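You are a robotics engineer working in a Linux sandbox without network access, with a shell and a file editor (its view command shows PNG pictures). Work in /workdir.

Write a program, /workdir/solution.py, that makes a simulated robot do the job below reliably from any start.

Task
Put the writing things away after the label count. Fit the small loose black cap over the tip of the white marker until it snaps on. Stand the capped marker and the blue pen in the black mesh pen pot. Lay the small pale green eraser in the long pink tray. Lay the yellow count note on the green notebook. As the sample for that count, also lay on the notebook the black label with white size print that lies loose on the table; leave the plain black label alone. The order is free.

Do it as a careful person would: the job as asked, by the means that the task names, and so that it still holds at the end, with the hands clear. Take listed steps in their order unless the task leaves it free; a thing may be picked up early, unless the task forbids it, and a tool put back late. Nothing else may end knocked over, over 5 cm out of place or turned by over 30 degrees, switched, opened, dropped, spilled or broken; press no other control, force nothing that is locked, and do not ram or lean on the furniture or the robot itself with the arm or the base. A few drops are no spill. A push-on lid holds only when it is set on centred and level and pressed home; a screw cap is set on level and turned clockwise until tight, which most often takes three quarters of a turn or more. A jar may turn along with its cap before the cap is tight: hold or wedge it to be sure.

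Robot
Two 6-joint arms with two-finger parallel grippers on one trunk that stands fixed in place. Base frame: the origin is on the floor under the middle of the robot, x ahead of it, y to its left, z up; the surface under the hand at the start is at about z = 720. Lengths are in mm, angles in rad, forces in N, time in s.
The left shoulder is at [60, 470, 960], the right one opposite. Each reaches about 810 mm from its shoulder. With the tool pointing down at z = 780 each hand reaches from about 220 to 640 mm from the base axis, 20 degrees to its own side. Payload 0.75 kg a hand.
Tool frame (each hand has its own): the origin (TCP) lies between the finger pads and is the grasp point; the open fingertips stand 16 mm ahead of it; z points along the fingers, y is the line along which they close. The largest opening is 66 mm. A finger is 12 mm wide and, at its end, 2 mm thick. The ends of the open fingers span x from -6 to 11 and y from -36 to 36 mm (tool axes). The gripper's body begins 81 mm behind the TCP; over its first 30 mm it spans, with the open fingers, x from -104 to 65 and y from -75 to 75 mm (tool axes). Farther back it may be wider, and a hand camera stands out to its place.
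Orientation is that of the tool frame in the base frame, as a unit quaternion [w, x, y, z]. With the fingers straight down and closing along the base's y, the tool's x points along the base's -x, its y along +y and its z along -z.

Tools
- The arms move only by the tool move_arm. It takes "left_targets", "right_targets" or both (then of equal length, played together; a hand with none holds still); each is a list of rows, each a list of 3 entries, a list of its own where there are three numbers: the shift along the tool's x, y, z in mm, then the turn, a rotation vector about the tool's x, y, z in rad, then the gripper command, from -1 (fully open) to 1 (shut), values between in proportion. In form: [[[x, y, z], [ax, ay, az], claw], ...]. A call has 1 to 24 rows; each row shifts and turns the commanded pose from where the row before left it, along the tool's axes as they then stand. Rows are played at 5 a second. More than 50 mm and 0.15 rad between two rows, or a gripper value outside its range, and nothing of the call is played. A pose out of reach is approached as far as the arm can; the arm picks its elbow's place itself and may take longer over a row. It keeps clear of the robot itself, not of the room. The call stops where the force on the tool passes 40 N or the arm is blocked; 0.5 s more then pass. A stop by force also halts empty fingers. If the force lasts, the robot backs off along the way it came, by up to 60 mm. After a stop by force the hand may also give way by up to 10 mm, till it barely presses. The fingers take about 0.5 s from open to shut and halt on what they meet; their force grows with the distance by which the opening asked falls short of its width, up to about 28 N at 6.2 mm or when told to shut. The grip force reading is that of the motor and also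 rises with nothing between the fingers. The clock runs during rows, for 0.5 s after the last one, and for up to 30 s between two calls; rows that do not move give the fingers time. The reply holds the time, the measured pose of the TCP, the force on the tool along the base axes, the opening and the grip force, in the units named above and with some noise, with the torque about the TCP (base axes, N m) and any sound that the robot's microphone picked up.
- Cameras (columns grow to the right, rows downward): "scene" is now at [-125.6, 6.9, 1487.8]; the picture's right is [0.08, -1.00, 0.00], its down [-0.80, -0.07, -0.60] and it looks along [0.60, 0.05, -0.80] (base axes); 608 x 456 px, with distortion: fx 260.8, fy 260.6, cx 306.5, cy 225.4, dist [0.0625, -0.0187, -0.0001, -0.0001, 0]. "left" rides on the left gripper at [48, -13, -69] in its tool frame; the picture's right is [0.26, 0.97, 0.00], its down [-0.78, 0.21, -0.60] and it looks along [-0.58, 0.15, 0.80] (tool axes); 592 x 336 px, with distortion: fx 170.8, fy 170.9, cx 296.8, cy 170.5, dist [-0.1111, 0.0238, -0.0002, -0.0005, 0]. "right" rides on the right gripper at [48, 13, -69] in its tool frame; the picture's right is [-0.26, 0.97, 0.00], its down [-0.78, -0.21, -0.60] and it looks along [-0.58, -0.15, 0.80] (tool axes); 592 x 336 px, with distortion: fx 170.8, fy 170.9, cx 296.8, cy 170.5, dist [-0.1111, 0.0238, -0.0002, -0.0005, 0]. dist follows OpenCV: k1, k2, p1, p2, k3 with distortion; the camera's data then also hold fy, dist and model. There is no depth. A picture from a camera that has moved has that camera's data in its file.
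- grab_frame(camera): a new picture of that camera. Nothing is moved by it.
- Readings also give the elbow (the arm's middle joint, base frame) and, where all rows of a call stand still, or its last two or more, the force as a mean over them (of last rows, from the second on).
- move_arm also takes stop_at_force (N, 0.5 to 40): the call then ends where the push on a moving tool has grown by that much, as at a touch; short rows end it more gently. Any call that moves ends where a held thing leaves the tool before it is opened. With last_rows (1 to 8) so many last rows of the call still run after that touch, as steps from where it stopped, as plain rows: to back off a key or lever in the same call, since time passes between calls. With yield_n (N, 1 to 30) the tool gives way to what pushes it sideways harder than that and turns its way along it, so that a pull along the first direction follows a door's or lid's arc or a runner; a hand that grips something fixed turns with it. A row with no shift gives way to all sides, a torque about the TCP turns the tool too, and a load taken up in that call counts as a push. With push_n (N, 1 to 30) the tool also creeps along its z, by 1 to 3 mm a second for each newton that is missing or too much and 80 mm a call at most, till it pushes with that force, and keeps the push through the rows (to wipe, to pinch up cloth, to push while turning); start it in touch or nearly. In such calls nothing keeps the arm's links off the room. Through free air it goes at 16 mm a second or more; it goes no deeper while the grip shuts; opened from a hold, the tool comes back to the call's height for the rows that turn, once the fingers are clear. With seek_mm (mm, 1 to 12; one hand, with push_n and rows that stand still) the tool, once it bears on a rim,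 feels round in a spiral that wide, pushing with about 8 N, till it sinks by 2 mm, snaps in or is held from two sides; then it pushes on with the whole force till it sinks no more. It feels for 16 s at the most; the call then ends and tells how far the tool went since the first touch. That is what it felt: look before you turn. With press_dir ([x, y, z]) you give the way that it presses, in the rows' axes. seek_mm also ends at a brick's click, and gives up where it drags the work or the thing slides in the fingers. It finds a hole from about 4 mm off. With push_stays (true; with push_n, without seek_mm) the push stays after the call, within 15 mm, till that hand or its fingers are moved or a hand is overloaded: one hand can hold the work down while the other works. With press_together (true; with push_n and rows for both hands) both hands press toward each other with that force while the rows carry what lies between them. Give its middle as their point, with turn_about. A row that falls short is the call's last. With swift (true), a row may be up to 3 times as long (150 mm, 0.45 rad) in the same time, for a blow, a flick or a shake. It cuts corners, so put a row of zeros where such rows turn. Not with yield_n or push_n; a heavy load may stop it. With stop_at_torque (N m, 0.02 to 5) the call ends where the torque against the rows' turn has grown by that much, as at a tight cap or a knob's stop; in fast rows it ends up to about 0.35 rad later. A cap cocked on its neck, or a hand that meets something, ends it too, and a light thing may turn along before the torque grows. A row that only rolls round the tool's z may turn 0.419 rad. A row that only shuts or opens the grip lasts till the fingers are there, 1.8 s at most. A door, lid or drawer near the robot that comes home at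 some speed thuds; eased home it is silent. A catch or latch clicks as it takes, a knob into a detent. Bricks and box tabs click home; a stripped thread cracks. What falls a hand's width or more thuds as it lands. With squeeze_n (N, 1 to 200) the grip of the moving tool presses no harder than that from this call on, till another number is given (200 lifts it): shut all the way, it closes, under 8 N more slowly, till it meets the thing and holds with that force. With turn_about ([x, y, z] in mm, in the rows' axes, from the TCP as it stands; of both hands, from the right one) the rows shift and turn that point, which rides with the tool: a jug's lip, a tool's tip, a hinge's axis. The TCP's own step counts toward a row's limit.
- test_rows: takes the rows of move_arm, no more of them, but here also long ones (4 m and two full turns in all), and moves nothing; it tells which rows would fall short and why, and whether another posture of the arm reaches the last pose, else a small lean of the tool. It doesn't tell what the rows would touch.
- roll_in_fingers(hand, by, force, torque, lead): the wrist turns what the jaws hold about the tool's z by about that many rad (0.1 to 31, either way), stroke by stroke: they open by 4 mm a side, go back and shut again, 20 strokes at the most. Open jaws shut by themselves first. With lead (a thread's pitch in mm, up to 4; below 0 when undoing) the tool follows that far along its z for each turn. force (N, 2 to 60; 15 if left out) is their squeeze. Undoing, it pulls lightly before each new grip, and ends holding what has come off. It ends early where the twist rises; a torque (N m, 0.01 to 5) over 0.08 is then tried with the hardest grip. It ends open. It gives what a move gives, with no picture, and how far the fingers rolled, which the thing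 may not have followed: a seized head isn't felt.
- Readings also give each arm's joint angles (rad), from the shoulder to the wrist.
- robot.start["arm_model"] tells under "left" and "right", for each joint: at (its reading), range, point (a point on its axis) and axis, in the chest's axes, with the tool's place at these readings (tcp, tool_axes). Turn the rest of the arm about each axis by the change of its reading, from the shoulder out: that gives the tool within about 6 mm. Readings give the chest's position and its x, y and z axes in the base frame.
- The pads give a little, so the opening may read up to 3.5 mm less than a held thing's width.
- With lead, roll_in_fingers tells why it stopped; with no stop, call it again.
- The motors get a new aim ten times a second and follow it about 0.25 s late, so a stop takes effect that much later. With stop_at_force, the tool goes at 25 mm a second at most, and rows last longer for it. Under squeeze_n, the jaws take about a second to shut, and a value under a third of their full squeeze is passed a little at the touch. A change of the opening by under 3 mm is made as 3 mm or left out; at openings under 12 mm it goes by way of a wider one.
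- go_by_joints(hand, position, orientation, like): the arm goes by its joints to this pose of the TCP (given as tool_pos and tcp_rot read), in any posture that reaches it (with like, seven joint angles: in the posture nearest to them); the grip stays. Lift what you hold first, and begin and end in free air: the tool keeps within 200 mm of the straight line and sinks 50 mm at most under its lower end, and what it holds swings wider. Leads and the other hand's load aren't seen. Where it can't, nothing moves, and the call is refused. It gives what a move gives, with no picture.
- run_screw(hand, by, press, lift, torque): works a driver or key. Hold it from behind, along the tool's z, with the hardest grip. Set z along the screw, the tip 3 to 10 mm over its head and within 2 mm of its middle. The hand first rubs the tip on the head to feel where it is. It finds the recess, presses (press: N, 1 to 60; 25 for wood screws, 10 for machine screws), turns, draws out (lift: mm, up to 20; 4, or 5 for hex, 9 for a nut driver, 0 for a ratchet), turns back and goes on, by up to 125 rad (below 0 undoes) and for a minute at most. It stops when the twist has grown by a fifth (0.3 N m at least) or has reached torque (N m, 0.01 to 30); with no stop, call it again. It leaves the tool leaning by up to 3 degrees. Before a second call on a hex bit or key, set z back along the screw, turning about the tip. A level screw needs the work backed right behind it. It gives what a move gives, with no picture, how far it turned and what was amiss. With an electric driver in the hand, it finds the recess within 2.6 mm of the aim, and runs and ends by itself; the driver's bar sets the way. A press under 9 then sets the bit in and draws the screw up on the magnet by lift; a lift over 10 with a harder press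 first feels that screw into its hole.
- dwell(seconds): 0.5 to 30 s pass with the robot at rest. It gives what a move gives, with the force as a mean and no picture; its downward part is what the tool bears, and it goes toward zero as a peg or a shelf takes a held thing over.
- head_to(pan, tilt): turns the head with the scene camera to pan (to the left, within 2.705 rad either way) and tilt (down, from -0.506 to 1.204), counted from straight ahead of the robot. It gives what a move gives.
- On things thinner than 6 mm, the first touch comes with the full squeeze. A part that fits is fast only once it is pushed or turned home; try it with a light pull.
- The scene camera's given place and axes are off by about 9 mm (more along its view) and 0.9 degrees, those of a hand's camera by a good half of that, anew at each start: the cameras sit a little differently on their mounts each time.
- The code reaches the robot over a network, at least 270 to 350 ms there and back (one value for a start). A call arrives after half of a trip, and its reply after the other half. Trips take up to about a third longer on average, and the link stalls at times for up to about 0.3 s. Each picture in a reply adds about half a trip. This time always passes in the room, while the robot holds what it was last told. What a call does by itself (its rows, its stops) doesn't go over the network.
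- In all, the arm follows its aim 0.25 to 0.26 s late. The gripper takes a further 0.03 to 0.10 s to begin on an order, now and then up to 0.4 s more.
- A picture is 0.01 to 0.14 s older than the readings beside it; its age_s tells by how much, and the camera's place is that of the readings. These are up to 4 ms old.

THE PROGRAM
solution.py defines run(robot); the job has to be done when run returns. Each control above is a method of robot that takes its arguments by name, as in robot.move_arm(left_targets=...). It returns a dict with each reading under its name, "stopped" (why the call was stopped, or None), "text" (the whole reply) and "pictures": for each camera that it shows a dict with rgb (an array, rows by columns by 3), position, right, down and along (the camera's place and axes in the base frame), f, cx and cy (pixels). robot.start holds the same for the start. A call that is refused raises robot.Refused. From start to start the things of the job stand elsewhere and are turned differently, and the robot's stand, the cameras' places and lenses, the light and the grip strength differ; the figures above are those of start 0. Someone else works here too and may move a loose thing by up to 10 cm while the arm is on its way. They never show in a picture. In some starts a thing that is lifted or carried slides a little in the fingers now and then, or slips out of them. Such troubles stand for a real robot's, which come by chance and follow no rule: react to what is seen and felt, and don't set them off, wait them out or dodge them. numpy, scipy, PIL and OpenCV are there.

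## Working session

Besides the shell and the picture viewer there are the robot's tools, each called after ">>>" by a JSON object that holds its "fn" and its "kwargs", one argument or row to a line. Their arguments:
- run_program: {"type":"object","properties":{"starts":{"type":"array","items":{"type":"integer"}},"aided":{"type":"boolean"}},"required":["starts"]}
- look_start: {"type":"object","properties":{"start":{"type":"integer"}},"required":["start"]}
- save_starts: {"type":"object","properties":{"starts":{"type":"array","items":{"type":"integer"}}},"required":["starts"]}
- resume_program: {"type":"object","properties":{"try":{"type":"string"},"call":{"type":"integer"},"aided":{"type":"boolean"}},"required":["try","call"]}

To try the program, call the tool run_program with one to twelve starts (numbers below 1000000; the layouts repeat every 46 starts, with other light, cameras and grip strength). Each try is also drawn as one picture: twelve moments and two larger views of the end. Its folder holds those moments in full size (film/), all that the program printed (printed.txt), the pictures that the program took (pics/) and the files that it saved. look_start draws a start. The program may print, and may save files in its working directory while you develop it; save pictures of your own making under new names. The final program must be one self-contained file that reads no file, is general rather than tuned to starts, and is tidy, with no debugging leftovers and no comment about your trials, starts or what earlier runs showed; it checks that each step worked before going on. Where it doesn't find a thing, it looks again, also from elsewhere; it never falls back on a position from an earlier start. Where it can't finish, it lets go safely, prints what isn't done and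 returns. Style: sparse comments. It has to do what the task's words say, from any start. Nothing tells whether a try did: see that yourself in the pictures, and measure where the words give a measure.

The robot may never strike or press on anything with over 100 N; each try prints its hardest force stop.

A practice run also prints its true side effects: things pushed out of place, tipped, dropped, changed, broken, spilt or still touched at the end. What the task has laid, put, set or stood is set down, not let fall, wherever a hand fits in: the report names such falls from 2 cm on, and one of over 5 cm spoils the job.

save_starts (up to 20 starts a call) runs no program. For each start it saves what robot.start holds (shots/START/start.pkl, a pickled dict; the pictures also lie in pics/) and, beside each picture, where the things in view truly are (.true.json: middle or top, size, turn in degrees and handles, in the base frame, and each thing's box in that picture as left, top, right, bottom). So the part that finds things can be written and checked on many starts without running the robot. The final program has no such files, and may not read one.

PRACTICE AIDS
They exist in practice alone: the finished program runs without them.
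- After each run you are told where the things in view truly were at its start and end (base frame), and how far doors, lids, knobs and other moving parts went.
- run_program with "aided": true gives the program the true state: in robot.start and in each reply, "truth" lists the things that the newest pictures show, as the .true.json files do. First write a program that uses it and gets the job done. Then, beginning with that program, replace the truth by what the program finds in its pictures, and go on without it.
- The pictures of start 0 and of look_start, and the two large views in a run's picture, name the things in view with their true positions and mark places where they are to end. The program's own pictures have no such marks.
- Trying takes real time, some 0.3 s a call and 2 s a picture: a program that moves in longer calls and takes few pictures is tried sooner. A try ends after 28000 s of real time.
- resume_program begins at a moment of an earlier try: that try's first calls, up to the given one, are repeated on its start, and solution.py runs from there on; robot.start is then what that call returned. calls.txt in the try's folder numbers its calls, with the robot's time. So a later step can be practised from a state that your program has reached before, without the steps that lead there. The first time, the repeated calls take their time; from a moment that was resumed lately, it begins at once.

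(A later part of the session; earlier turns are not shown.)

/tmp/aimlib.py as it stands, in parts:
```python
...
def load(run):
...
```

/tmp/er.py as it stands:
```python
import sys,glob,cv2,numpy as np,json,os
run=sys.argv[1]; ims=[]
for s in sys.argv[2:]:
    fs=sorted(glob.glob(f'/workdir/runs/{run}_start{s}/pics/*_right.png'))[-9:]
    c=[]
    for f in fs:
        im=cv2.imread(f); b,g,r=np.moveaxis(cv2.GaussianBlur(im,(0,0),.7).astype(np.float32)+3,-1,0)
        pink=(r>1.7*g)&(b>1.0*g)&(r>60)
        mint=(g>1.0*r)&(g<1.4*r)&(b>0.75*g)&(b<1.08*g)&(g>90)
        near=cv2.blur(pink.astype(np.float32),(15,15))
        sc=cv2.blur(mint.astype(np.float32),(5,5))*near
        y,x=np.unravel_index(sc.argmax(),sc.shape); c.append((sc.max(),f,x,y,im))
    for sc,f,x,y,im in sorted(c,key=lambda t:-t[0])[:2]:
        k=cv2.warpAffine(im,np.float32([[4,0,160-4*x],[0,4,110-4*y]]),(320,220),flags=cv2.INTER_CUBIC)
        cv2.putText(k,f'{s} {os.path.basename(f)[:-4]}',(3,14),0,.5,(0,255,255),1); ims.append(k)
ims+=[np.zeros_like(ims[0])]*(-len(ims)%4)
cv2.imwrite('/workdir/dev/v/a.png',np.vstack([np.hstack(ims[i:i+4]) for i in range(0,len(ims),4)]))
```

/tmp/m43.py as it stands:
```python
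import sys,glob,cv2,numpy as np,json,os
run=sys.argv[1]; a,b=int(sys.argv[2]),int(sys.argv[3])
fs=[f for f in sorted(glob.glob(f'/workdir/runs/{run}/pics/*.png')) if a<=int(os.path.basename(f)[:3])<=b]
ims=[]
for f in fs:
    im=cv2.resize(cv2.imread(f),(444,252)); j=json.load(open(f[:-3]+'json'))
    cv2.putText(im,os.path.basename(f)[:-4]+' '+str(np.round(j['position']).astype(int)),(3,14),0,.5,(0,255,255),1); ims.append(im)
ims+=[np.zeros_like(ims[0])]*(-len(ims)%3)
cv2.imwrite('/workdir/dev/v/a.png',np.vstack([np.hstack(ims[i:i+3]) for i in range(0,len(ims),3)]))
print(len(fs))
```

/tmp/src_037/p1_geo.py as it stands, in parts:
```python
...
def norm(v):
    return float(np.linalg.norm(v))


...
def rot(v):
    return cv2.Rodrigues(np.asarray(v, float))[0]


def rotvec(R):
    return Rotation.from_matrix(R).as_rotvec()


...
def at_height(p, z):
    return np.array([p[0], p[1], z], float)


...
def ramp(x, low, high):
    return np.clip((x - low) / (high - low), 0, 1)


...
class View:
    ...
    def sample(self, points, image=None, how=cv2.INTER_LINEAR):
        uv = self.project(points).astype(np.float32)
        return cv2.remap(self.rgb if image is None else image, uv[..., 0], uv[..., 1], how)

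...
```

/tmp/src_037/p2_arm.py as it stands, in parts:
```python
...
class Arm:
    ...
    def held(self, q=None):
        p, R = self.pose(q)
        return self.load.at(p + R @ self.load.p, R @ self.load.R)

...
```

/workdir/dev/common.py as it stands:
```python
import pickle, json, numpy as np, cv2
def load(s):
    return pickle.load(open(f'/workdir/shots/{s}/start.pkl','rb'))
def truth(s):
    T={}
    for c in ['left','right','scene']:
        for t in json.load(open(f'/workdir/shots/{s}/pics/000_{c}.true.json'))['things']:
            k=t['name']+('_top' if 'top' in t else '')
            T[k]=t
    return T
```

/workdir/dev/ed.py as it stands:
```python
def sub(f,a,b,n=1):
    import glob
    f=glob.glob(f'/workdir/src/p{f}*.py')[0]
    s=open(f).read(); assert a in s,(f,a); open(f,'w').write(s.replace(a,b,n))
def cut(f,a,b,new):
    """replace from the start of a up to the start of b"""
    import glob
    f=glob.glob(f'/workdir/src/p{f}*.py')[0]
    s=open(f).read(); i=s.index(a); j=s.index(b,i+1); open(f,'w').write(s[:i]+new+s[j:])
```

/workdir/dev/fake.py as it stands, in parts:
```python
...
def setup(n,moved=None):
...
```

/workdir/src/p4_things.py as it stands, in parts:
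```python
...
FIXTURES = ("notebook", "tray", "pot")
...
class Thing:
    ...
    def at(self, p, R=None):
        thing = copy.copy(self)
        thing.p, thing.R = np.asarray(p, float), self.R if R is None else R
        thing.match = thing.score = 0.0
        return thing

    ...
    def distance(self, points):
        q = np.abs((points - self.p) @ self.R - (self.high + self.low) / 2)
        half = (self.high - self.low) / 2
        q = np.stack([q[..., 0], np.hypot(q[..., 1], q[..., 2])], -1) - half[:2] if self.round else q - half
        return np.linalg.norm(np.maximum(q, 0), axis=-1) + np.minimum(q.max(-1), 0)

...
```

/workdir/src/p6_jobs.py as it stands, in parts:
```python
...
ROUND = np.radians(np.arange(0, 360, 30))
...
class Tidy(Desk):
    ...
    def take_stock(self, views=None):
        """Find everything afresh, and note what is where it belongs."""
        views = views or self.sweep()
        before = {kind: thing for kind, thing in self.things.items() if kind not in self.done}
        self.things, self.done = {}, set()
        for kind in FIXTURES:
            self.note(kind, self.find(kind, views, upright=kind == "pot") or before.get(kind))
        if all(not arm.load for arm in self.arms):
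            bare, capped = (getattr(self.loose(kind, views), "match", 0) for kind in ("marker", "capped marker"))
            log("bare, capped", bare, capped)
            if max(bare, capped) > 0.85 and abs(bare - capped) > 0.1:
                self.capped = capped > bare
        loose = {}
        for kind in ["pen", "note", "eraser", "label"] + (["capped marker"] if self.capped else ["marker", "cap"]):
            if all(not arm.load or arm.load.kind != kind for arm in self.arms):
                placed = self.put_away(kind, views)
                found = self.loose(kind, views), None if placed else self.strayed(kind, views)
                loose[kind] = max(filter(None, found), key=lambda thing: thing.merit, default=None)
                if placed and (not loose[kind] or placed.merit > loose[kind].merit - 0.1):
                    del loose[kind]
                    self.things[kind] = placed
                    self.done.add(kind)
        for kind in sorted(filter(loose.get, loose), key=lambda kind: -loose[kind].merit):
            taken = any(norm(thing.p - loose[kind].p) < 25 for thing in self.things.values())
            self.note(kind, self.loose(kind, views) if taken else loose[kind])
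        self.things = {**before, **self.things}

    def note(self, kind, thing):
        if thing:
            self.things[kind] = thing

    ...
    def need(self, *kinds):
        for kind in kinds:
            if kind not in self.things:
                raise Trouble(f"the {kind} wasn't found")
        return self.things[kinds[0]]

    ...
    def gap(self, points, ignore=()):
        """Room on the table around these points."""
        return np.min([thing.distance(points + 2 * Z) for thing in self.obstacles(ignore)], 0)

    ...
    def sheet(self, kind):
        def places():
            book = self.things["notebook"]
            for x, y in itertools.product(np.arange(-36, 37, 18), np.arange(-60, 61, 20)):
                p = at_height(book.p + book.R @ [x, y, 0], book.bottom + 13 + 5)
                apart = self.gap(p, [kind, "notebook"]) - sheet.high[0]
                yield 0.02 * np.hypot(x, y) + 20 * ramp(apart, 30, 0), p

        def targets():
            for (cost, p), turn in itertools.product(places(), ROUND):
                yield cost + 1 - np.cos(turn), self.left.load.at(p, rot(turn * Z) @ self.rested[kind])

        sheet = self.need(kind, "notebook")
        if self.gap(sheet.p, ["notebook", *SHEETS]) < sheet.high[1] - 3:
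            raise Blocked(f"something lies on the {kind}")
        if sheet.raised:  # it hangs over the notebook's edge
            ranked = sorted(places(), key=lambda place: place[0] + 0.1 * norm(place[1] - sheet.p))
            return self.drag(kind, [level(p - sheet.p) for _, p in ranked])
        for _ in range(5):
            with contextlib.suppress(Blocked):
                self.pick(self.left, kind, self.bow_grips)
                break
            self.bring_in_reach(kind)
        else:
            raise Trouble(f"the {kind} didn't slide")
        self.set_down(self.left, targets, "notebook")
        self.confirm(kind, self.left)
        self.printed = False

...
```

View /workdir/runs/040_start5001/film.png

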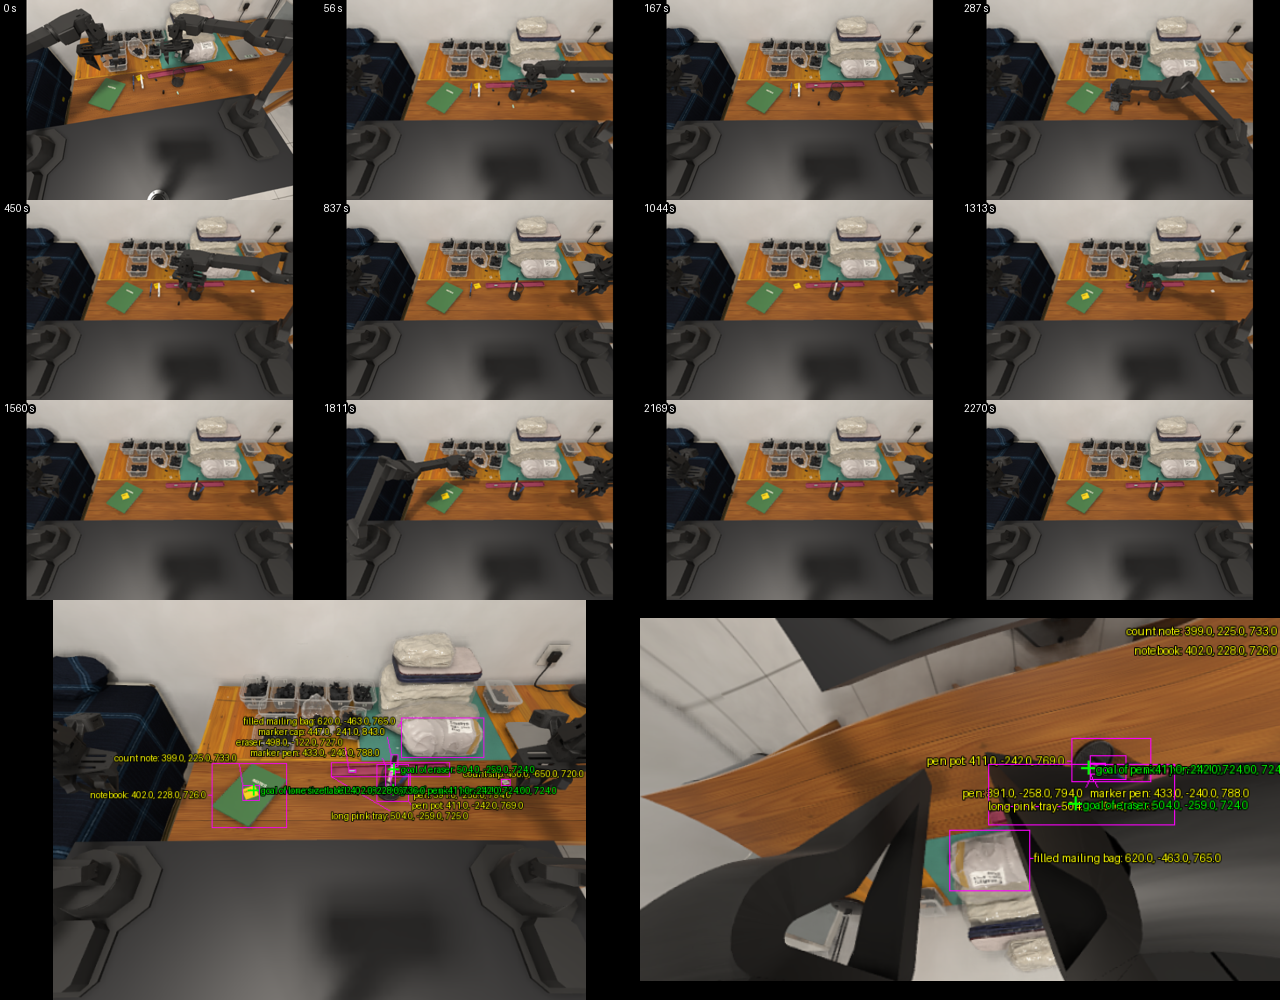

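View /workdir/runs/040_start5006/film.png

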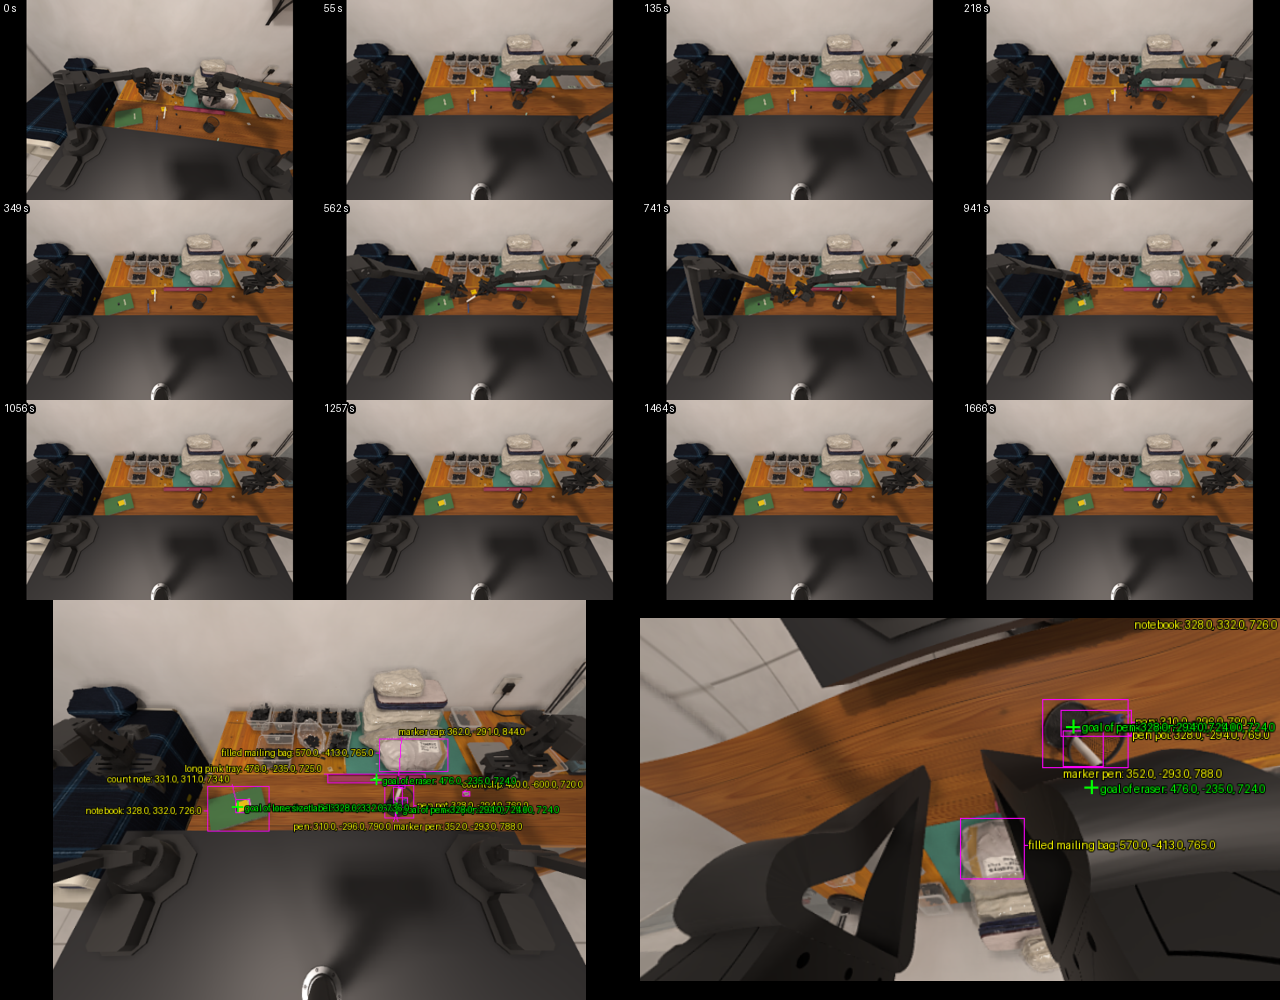

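```bash
cd /workdir; python3 /tmp/m43.py 040_start5001 141 193; cp dev/v/a.png dev/v/b.png; python3 /tmp/m43.py 040_start5006 156 184; sed -n 100,160p runs/040_start5001/calls.txt >/dev/null; ls runs/040_start5006/pics/*.png | sed 's/.*\///' | tr '\n' ' ' | cut -c900-3000
```

```text
10
11
ght.png 280_right.png 290_right.png 292_scene.png 294_left.png 296_left.png 298_left.png 301_left.png 303_left.png 305_left.png 308_left.png 311_right.png 313_right.png 315_right.png 318_right.png 320_right.png 323_right.png 325_right.png 328_left.png 338_left.png 341_left.png 346_left.png 347_right.png 349_left.png 350_right.png 358_left.png 359_right.png 362_right.png 367_right.png 377_right.png 380_scene.png 382_left.png 384_left.png 386_left.png 389_left.png 391_left.png 393_left.png 395_left.png 399_right.png 401_right.png 403_right.png 406_right.png 408_right.png 410_right.png 412_right.png 417_left.png 435_left.png 437_left.png 445_left.png 447_scene.png 449_left.png 451_left.png 453_left.png 456_left.png 458_left.png 460_left.png 462_left.png 465_right.png 467_right.png 470_right.png 473_right.png 475_right.png 477_right.png 479_right.png 482_left.png 487_scene.png 489_left.png 491_left.png 493_left.png 496_left.png 498_left.png 500_left.png 502_left.png 505_right.png 507_right.png 509_right.png 513_right.png 515_right.png 517_right.png 519_right.png 523_scene.png 525_left.png 527_left.png 529_left.png 532_left.png 534_left.png 536_left.png 538_left.png 541_right.png 543_right.png 545_right.png 549_right.png 551_right.png 553_right.png 555_right.png 559_scene.png 561_left.png 563_left.png 565_left.png 568_left.png 570_left.png 572_left.png 574_left.png 577_right.png 579_right.png 581_right.png 584_right.png 586_right.png 589_right.png 591_right.png 595_scene.png 597_left.png 599_left.png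 601_left.png 604_left.png 606_left.png 608_left.png 610_left.png 613_right.png 615_right.png 617_right.png 620_right.png 622_right.png 624_right.png 627_right.png 631_scene.png 633_left.png 635_left.png 637_left.png 640_left.png 642_left.png 644_left.png 646_left.png 649_right.png 651_right.png 653_right.png 656_right.png 658_right.png 660_right.png 662_right.png 667_scene.png 669_left.png 671_left.png 673_left.png 676_left.png 678_left.png 680_left.png 682_left.png 685_right.png 687_right.png 689_right.png 692_right.png 694_right.png 696_right.png 698_right.png 
```

View /workdir/dev/v/b.png

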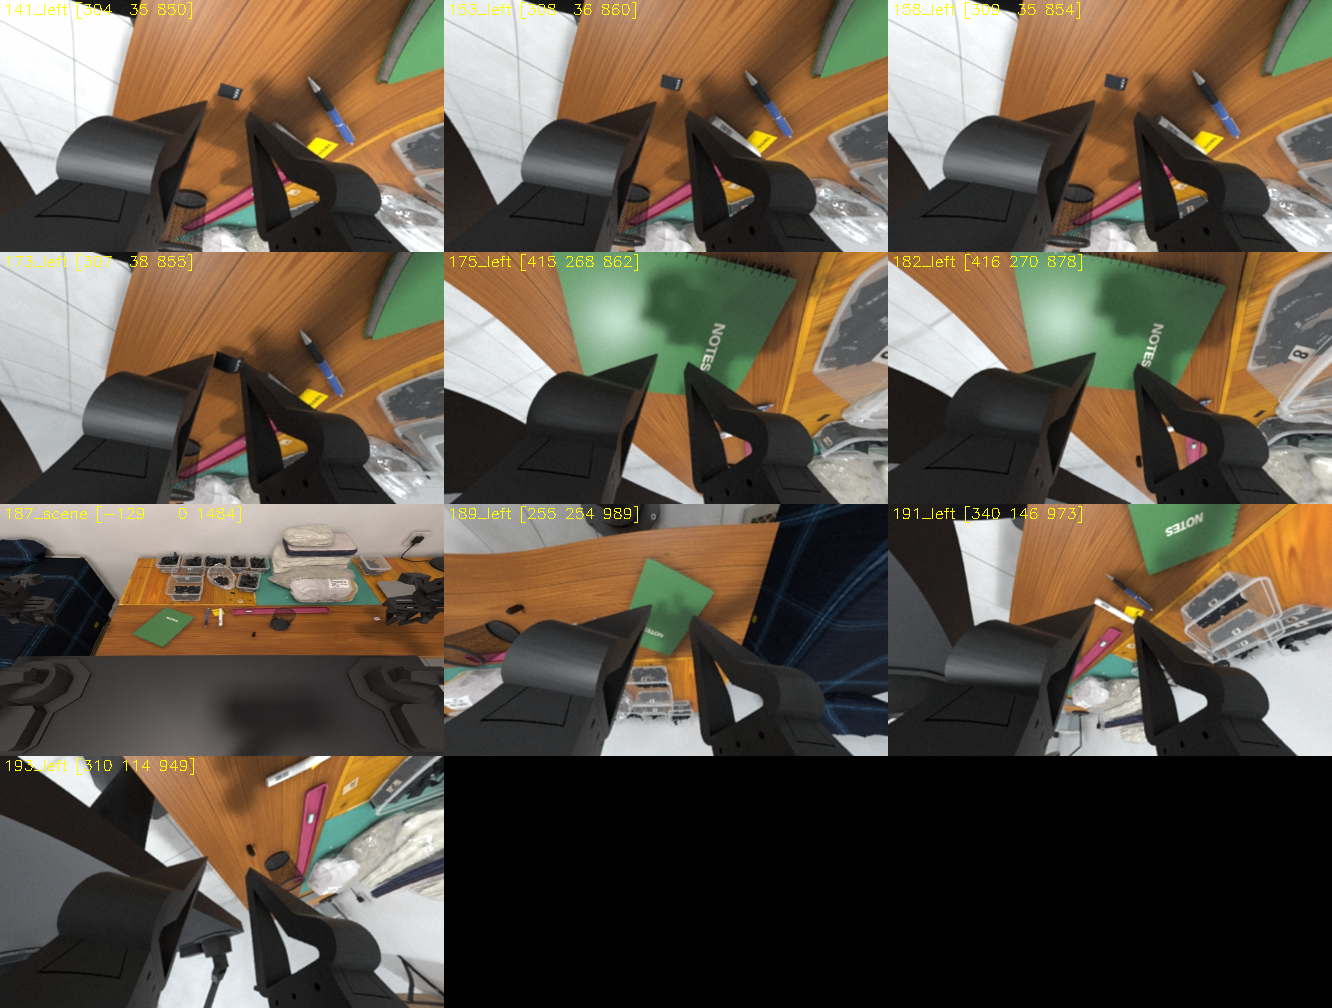

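View /workdir/dev/v/a.png

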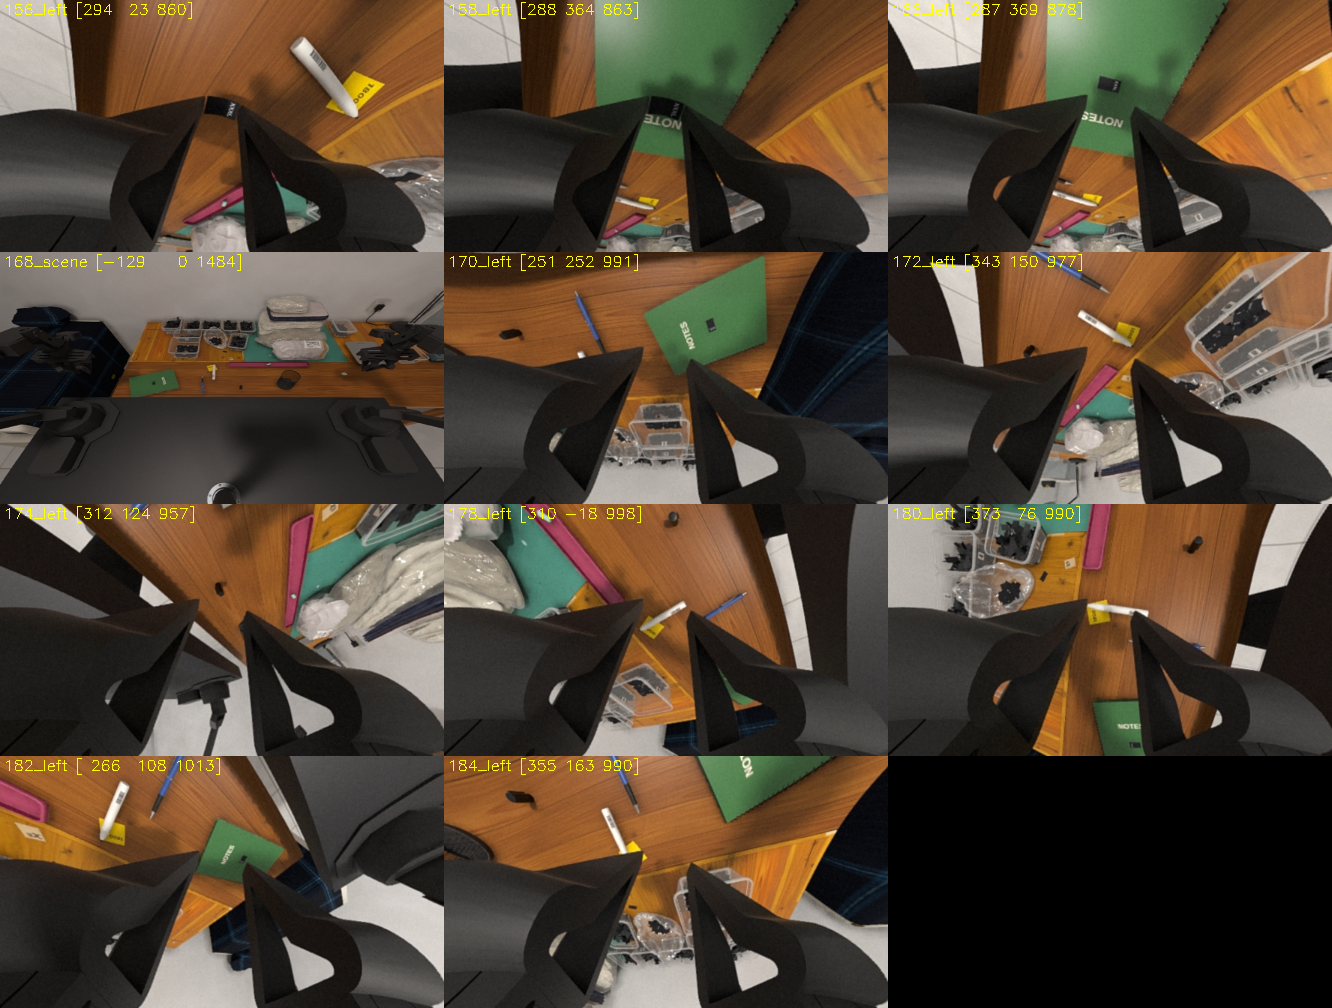

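```bash
cd /workdir; python3 /tmp/m43.py 040_start5006 412 453; grep -n "" runs/040_start5006/calls.txt | sed -n 370,412p | cut -c1-80 | tr '\n' ';'
```

```text
9
370:370 893.7 s move_arm;371:371 895.3 s move_arm;372:372 895.7 s grab_frame;373:373 897.6 s move_arm;374:374 898.9 s move_arm;375:375 900.2 s move_arm;376:376 901.5 s move_arm;377:377 903.2 s move_arm;378:378 904.4 s move_arm;379:379 905.7 s move_arm;380:380 906.9 s move_arm;381:381 908.2 s move_arm;382:382 909.5 s move_arm;383:383 911.1 s move_arm;384:384 912.4 s move_arm;385:385 913.7 s move_arm;386:386 915.8 s move_arm;387:387 917.4 s move_arm;388:388 919.1 s move_arm;389:389 921.1 s move_arm;390:390 921.5 s grab_frame;391:391 925.6 s move_arm;392:392 925.9 s grab_frame;393:393 927.6 s move_arm;394:394 928.8 s move_arm;395:395 930.5 s move_arm;396:396 937.3 s move_arm;397:397 939.0 s move_arm;398:398 940.8 s move_arm;399:399 941.2 s grab_frame;400:400 945.5 s move_arm;401:401 945.9 s grab_frame;402:402 950.0 s move_arm;403:403 950.3 s grab_frame;404:404 954.0 s move_arm;405:405 954.3 s grab_frame;406:406 958.4 s move_arm;407:407 958.7 s grab_frame;408:408 964.6 s move_arm;409:409 967.0 s move_arm;410:410 967.4 s grab_frame;411:411 971.1 s move_arm;412:412 971.4 s grab_frame;
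```

View /workdir/dev/v/a.png

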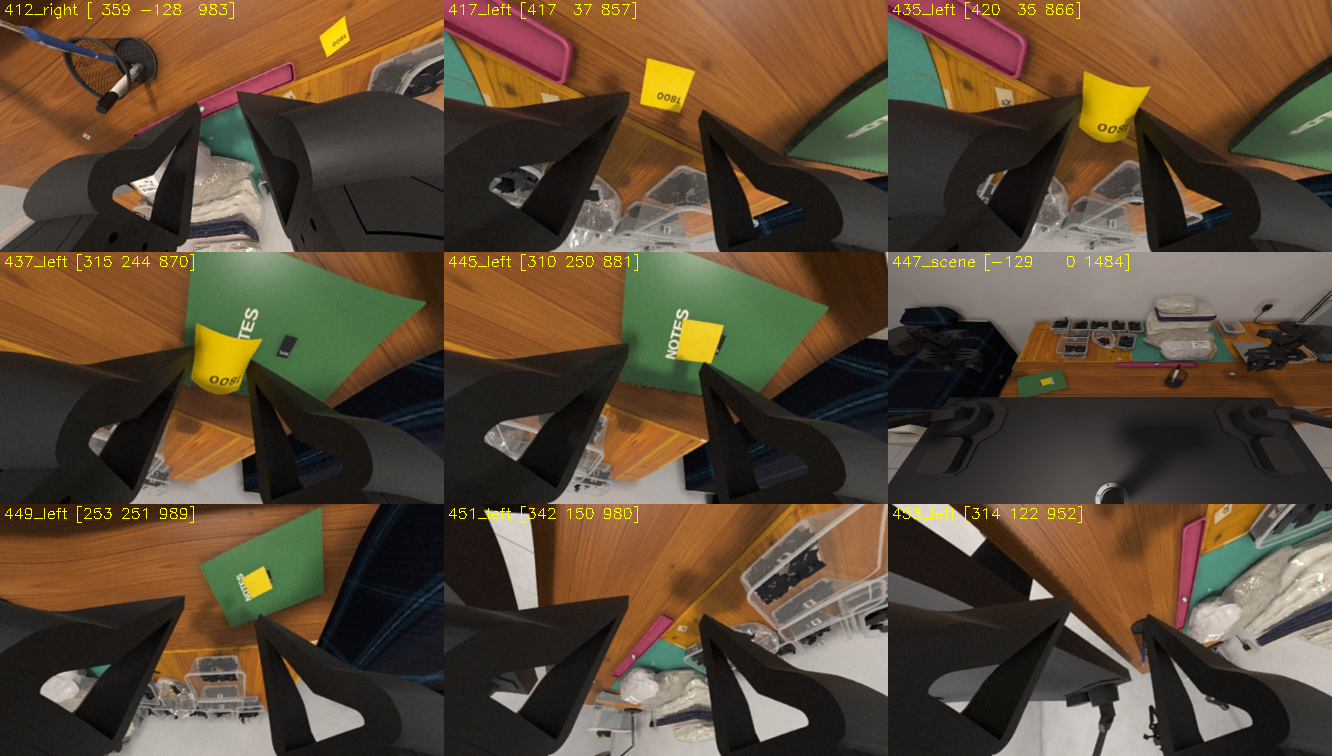

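```bash
cd /workdir; for f in runs/0[23]*_start*/dbg.txt; do if grep -q "pick left label" $f; then echo -n "$(dirname $f | cut -c6-): "; awk '/pick left label/{p=1} /confirm(ed)? label|!! confirm/{if(p)printf "%s ", ($0~/confirmed/?"OK":($0~/!!/?"LOST":""))} /job /{if($0!~/label/)p=0} p&&/share/{printf "s%s ", $NF} p&&/picked left/{for(i=1;i<=NF;i++) if($i=="w") printf "w%s ", $(i+1)} END{print ""}' $f; fi; done
```

```text
020_start0: w17.5 w19.7 w19.9 w13.9 w16.3 w13.4 w12.5 w11.3 w36.7 w37.7 w38.4 w35.3 w34.1 
020_start9: w18.4 w17.6 w17.3 w14.4 w15.8 w15.1 w13.0 w11.5 w11.9 w37.1 w37.1 w37.4 w36.0 w35.6 
021_start15: w19.0  OK 
021_start23: w18.9  OK 
021_start26: w17.7  OK 
021_start36: w19.5  OK 
021_start38: w19.5  OK 
021_start4: w19.9  OK 
025_start53: s0.5534138 w24.7  OK 
025_start54: s0.58291745 w24.7  OK 
025_start57: s0.6410126 w25.0  OK 
025_start58: s0.5493218 w25.2  OK 
025_start59: s0.4682324 w24.6  OK 
025_start62: s0.7646966 w24.5  OK 
025_start67: s0.8886563 w24.5  LOST s0.73183906 w23.4  OK 
025_start75: s0.28078678 w25.1  OK 
026_start47: s0.6077029 w25.0  OK 
026_start49: s0.82925504 w25.2  OK 
026_start51: s0.78884137 w26.1  OK 
026_start52: s0.91515857 w25.2  OK 
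026_start56: s0.73523456 w24.9  OK 
026_start60: s0.855056 w24.8  OK 
026_start63: s0.47566578 w24.4  OK 
026_start64: s0.4454975 w24.7  OK 
026_start65: s0.7472421 w24.8  OK 
026_start68: s0.39473438 w25.0  OK 
030_start46: s0.2024451 w23.4  OK 
030_start48: s0.67549145 w25.2  OK 
030_start55: s0.39401874 w25.0  OK 
030_start66: s0.5078397 w24.8  OK 
030_start70: s0.7397069 w24.9  OK 
030_start71: s0.43580088 w25.0  OK 
030_start73: s0.0 s0.96554214 w23.5  OK 
030_start74: s0.75317055 w25.1  OK 
030_start76: s0.8492943 w23.0  OK 
030_start77: s0.8827306 w24.8  OK 
031_start66: s0.4312421 w25.2  OK 
031_start74: s0.50432044 w24.7  OK 
031_start77: s0.8817923 w24.8  OK 
031_start78: s0.889467 w23.5  OK 
031_start79: s0.44817594 w22.8  OK 
031_start80: s0.5939834 w24.6  OK 
031_start81: s0.0 s0.95255536 w22.0  OK 
031_start83: s0.0 s0.87695193 w23.5  OK 
031_start85: s0.56428784 w25.2  OK 
032_start185: s0.59419096 w24.6  OK 
032_start188: s0.7213146 w25.3  OK 
032_start189: s0.7928599 w25.1  OK 
032_start191: s0.7502461 w24.9  OK 
032_start192: s0.55081975 w25.2  OK 
032_start193: s0.47564223 w25.2  OK 
032_start195: s0.69311476 w23.4  OK 
032_start196: s0.6656382 w25.2  OK 
032_start198: s0.7568428 w25.2  OK 
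032_start201: s0.6297412 w25.1  OK 
032_start203: s0.77682525 w24.7  OK 
032_start207: s0.7587543 w25.2  OK 
034_start198: s0.46565747 w24.8  OK 
039_start43: s0.0 s0.9446366 w22.1  OK 
```

```bash
cd /workdir; python3 /tmp/er.py 040 5006 5016 5021 5026 5031 5036 5041 5046
```

```text
(no output)
```

View /workdir/dev/v/a.png

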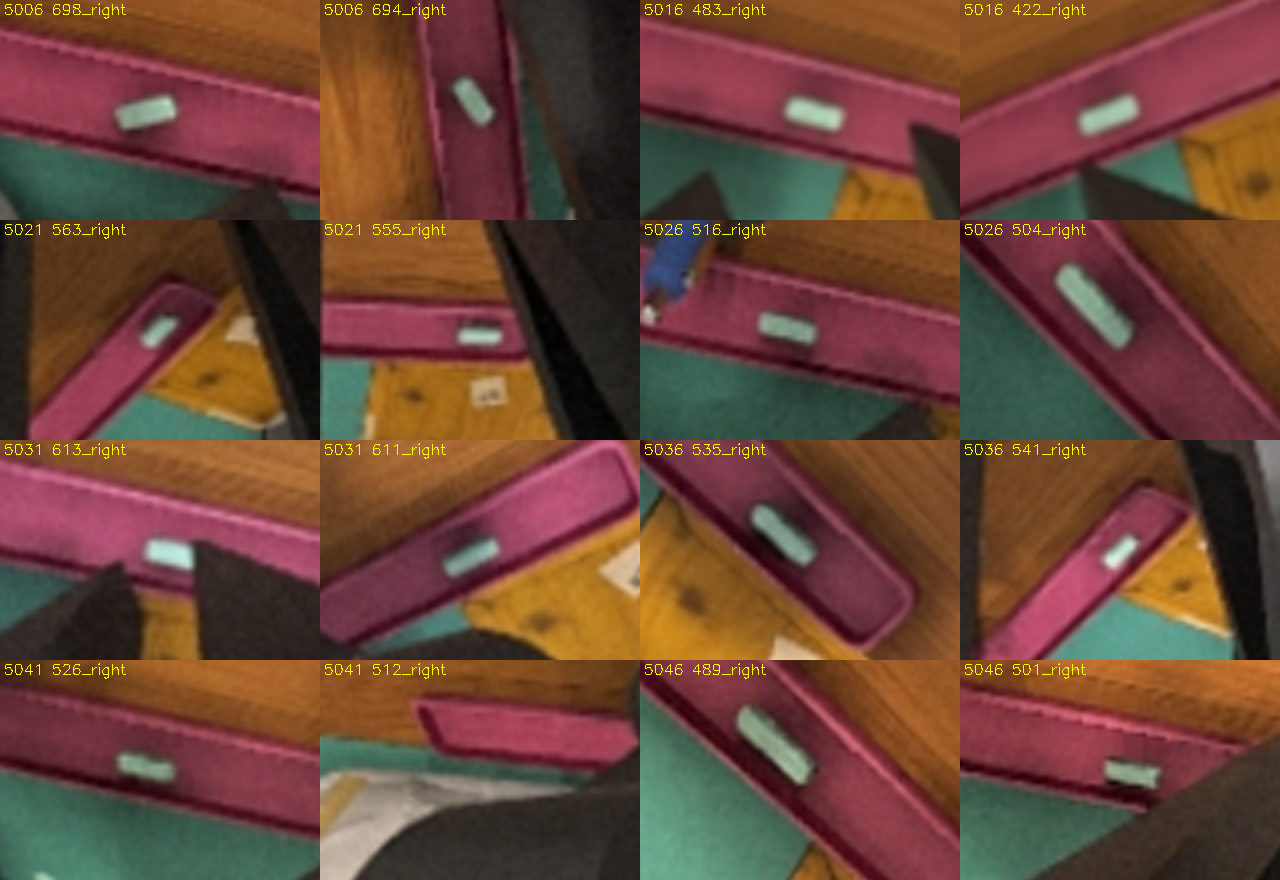

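```bash
cd /workdir; cat > /tmp/e4.py <<'EOF'
import sys; sys.path.insert(0,'/workdir/dev')
from ed import *
cut(6,'''        def places():
            book''','''        sheet = self.need(kind, "notebook")''','''        def places(closing=0 * Z):
            """A bowed sheet may spring along the fingers' line as it is let go."""
            book, spring = self.things["notebook"], np.outer((-1.5, 0, 1.5), sheet.high[0] * closing)
            for x, y in itertools.product(np.arange(-36, 37, 18), np.arange(-60, 61, 20)):
                p = at_height(book.p + book.R @ [x, y, 0], book.bottom + 13 + 5)
                apart = self.gap(p + spring, [kind, "notebook"]).min() - sheet.high[0]
                yield 0.02 * np.hypot(x, y) + 20 * ramp(apart, 30, 0), p

        def targets():
            for turn in ROUND:
                R = rot(turn * Z) @ self.rested[kind]
                for cost, p in places(R @ self.left.load.R[1]):
                    yield cost + 1 - np.cos(turn), self.left.load.at(p, R)

''')
sub(6,'''        self.things, self.done = {}, set()
        for kind in FIXTURES:''','''        sample = self.things["label"] if "label" in self.done else None
        self.things, self.done = {}, set()
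        for kind in FIXTURES:''')
sub(6,'''        self.things = {**before, **self.things}
''','''        self.things = {**before, **self.things}
        if sample and "note" in self.done and self.things["note"].distance(sample.p) < 8:  # the note hides it
            self.things["label"] = sample
            self.done.add("label")
''')
EOF
python3 /tmp/e4.py
cat > /tmp/fk2.py <<'EOF'
import sys; sys.path.insert(0,'/workdir/dev')
from fake import *
for n in map(int,sys.argv[1:]):
    d=setup(n); d.end=440; out=[]
    for k in('eraser','marker','cap','pen'): d.things.pop(k,None)
    lg=d.let_go
    def let_go(a,p,R):
        k=a.load.kind; b=d.things['notebook']; h=a.held()
        out.append(f'{k} at {((h.p-b.p)@b.R)[:2]} closing {(R[:,1]@b.R)[:2].round(1)} turn {np.degrees(norm(rotvec(h.R@d.rested[k].T))):.0f}'); lg(a,p,R)
    d.let_go=let_go
    try: d.sheet('label'); d.sheet('note')
    except Exception as e: out.append(repr(e))
    print(n,*out,sep=' | ',flush=True)
EOF
cd dev; (OMP_NUM_THREADS=1 timeout 100 python3 /tmp/fk2.py $(seq 0 19) > /tmp/fa.txt 2>&1 &); OMP_NUM_THREADS=1 timeout 100 python3 /tmp/fk2.py $(seq 20 39) > /tmp/fb.txt 2>&1; sleep 5; cat /tmp/fa.txt /tmp/fb.txt
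```

```text
0 | label at [-0.  0.] closing [ 1.  -0.1] turn 0 | note at [ -0. -60.] closing [ 1.  -0.1] turn 0
1 | label at [-0. -0.] closing [-0.9  0.5] turn 0 | note at [18. 60.] closing [-0.9  0.5] turn 0
2 | label at [0. 0.] closing [ 0.5 -0.9] turn 0 | note at [ 36. -60.] closing [-0.9 -0.5] turn 0
3 | label at [0. 0.] closing [-0. -1.] turn 0 | note at [-36.  60.] closing [0.9 0.5] turn 30
4 | label at [ 0. 20.] closing [-0.2  1. ] turn 0 | note at [-36.  60.] closing [0.8 0.6] turn 30
5 | label at [0. 0.] closing [-0.1  1. ] turn 0 | note at [-36.  60.] closing [0.8 0.6] turn 30
6 | label at [0. 0.] closing [ 1.  -0.1] turn 0 | note at [ -0. -60.] closing [ 1.  -0.1] turn 0
7 | label at [0. 0.] closing [ 0.8 -0.5] turn 0 | note at [-18. -60.] closing [ 0.8 -0.5] turn 0
8 | label at [0. 0.] closing [-0.2  1. ] turn 0 | note at [-36. -60.] closing [-0.7  0.7] turn 30
9 | label at [0. 0.] closing [-0.7  0.7] turn 0 | note at [-36.  60.] closing [0.7 0.7] turn 0
10 | label at [ 0. -0.] closing [ 0.2 -1. ] turn 0 | note at [-36. -60.] closing [ 0.7 -0.7] turn 30
11 | label at [-0.  0.] closing [1.  0.2] turn 0 | note at [-18.  60.] closing [1.  0.2] turn 0
12 | label at [ 0. -0.] closing [-0.7 -0.7] turn 0 | note at [-36.  60.] closing [-0.7 -0.7] turn 0
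13 | label at [-0.  0.] closing [0.6 0.8] turn 0 | note at [-36.  60.] closing [0.6 0.8] turn 0
14 | label at [-0.  0.] closing [-0.5  0.8] turn 0 | note at [-36.  60.] closing [-0.8 -0.5] turn 0
15 | label at [ 0. -0.] closing [ 0.9 -0.4] turn 0 | note at [-18. -60.] closing [ 0.9 -0.4] turn 0
16 | label at [ 0. -0.] closing [0.8 0.5] turn 0 | note at [-18.  60.] closing [0.8 0.5] turn 0
17 | label at [0. 0.] closing [0.1 1. ] turn 0 | note at [-36.  60.] closing [0.6 0.8] turn 30
18 | label at [ 0. -0.] closing [-0.7 -0.8] turn 0 | note at [-36.  60.] closing [-0.7 -0.8] turn 0
19 | label at [-0.  0.] closing [1.  0.2] turn 0 | note at [-36. -60.] closing [-0.7  0.7] turn 30
20 | label at [-0.  0.] closing [-1.  -0.2] turn 0 | note at [-18.  60.] closing [-1.  -0.2] turn 0
21 | label at [ 0. -0.] closing [0.4 0.9] turn 0 | note at [-36.  60.] closing [0.8 0.6] turn 30
22 | label at [-0.  0.] closing [ 1.  -0.3] turn 0 | note at [-18. -60.] closing [ 1.  -0.3] turn 0
23 | label at [-0.  0.] closing [-0.8 -0.6] turn 0 | note at [-36.  60.] closing [-0.8 -0.6] turn 0
24 | label at [ 0. -0.] closing [-1.   0.1] turn 0 | note at [  0. -60.] closing [-1.   0.1] turn 0
25 | label at [-0. -0.] closing [-0.9  0.5] turn 0 | note at [-18. -60.] closing [-0.9  0.5] turn 0
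26 | label at [-0. -0.] closing [ 0.2 -1. ] turn 0 | note at [-36. -60.] closing [ 0.6 -0.8] turn 30
27 | label at [ 0. -0.] closing [-0.6 -0.8] turn 0 | note at [-36.  60.] closing [-0.6 -0.8] turn 0
28 | label at [-0. -0.] closing [ 0.9 -0.4] turn 0 | note at [-18. -60.] closing [ 0.9 -0.4] turn 0
29 | label at [-0.  0.] closing [-0.9 -0.4] turn 0 | note at [-36. -60.] closing [-0.8  0.6] turn 30
30 | label at [0. 0.] closing [ 1.  -0.2] turn 0 | note at [-18. -60.] closing [ 1.  -0.2] turn 0
31 | label at [0. 0.] closing [-0. -1.] turn 0 | note at [-36. -60.] closing [ 0.9 -0.5] turn 60
32 | label at [-0. -0.] closing [-0.9  0.5] turn 0 | note at [-18. -60.] closing [-0.9  0.5] turn 0
33 | label at [0. 0.] closing [-0.8  0.6] turn 0 | note at [-36. -60.] closing [-0.8  0.6] turn 0
34 | label at [0. 0.] closing [-0.9 -0.5] turn 0 | note at [-18.  60.] closing [-0.9 -0.5] turn 0
35 | label at [-0.  0.] closing [0.9 0.4] turn 0 | note at [-18.  60.] closing [0.9 0.4] turn 0
36 | label at [-0.  0.] closing [1.  0.2] turn 0 | note at [ 18. -60.] closing [1.  0.2] turn 0
37 | label at [0. 0.] closing [0.9 0.5] turn 0 | note at [36. 60.] closing [ 0.9 -0.5] turn 30
38 | label at [ 0. -0.] closing [-1.  0.] turn 0 | note at [36. 60.] closing [-0.9  0.5] turn 60
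39 | label at [-0. -0.] closing [-0.7 -0.7] turn 0 | note at [-36.  60.] closing [-0.7 -0.7] turn 0
```

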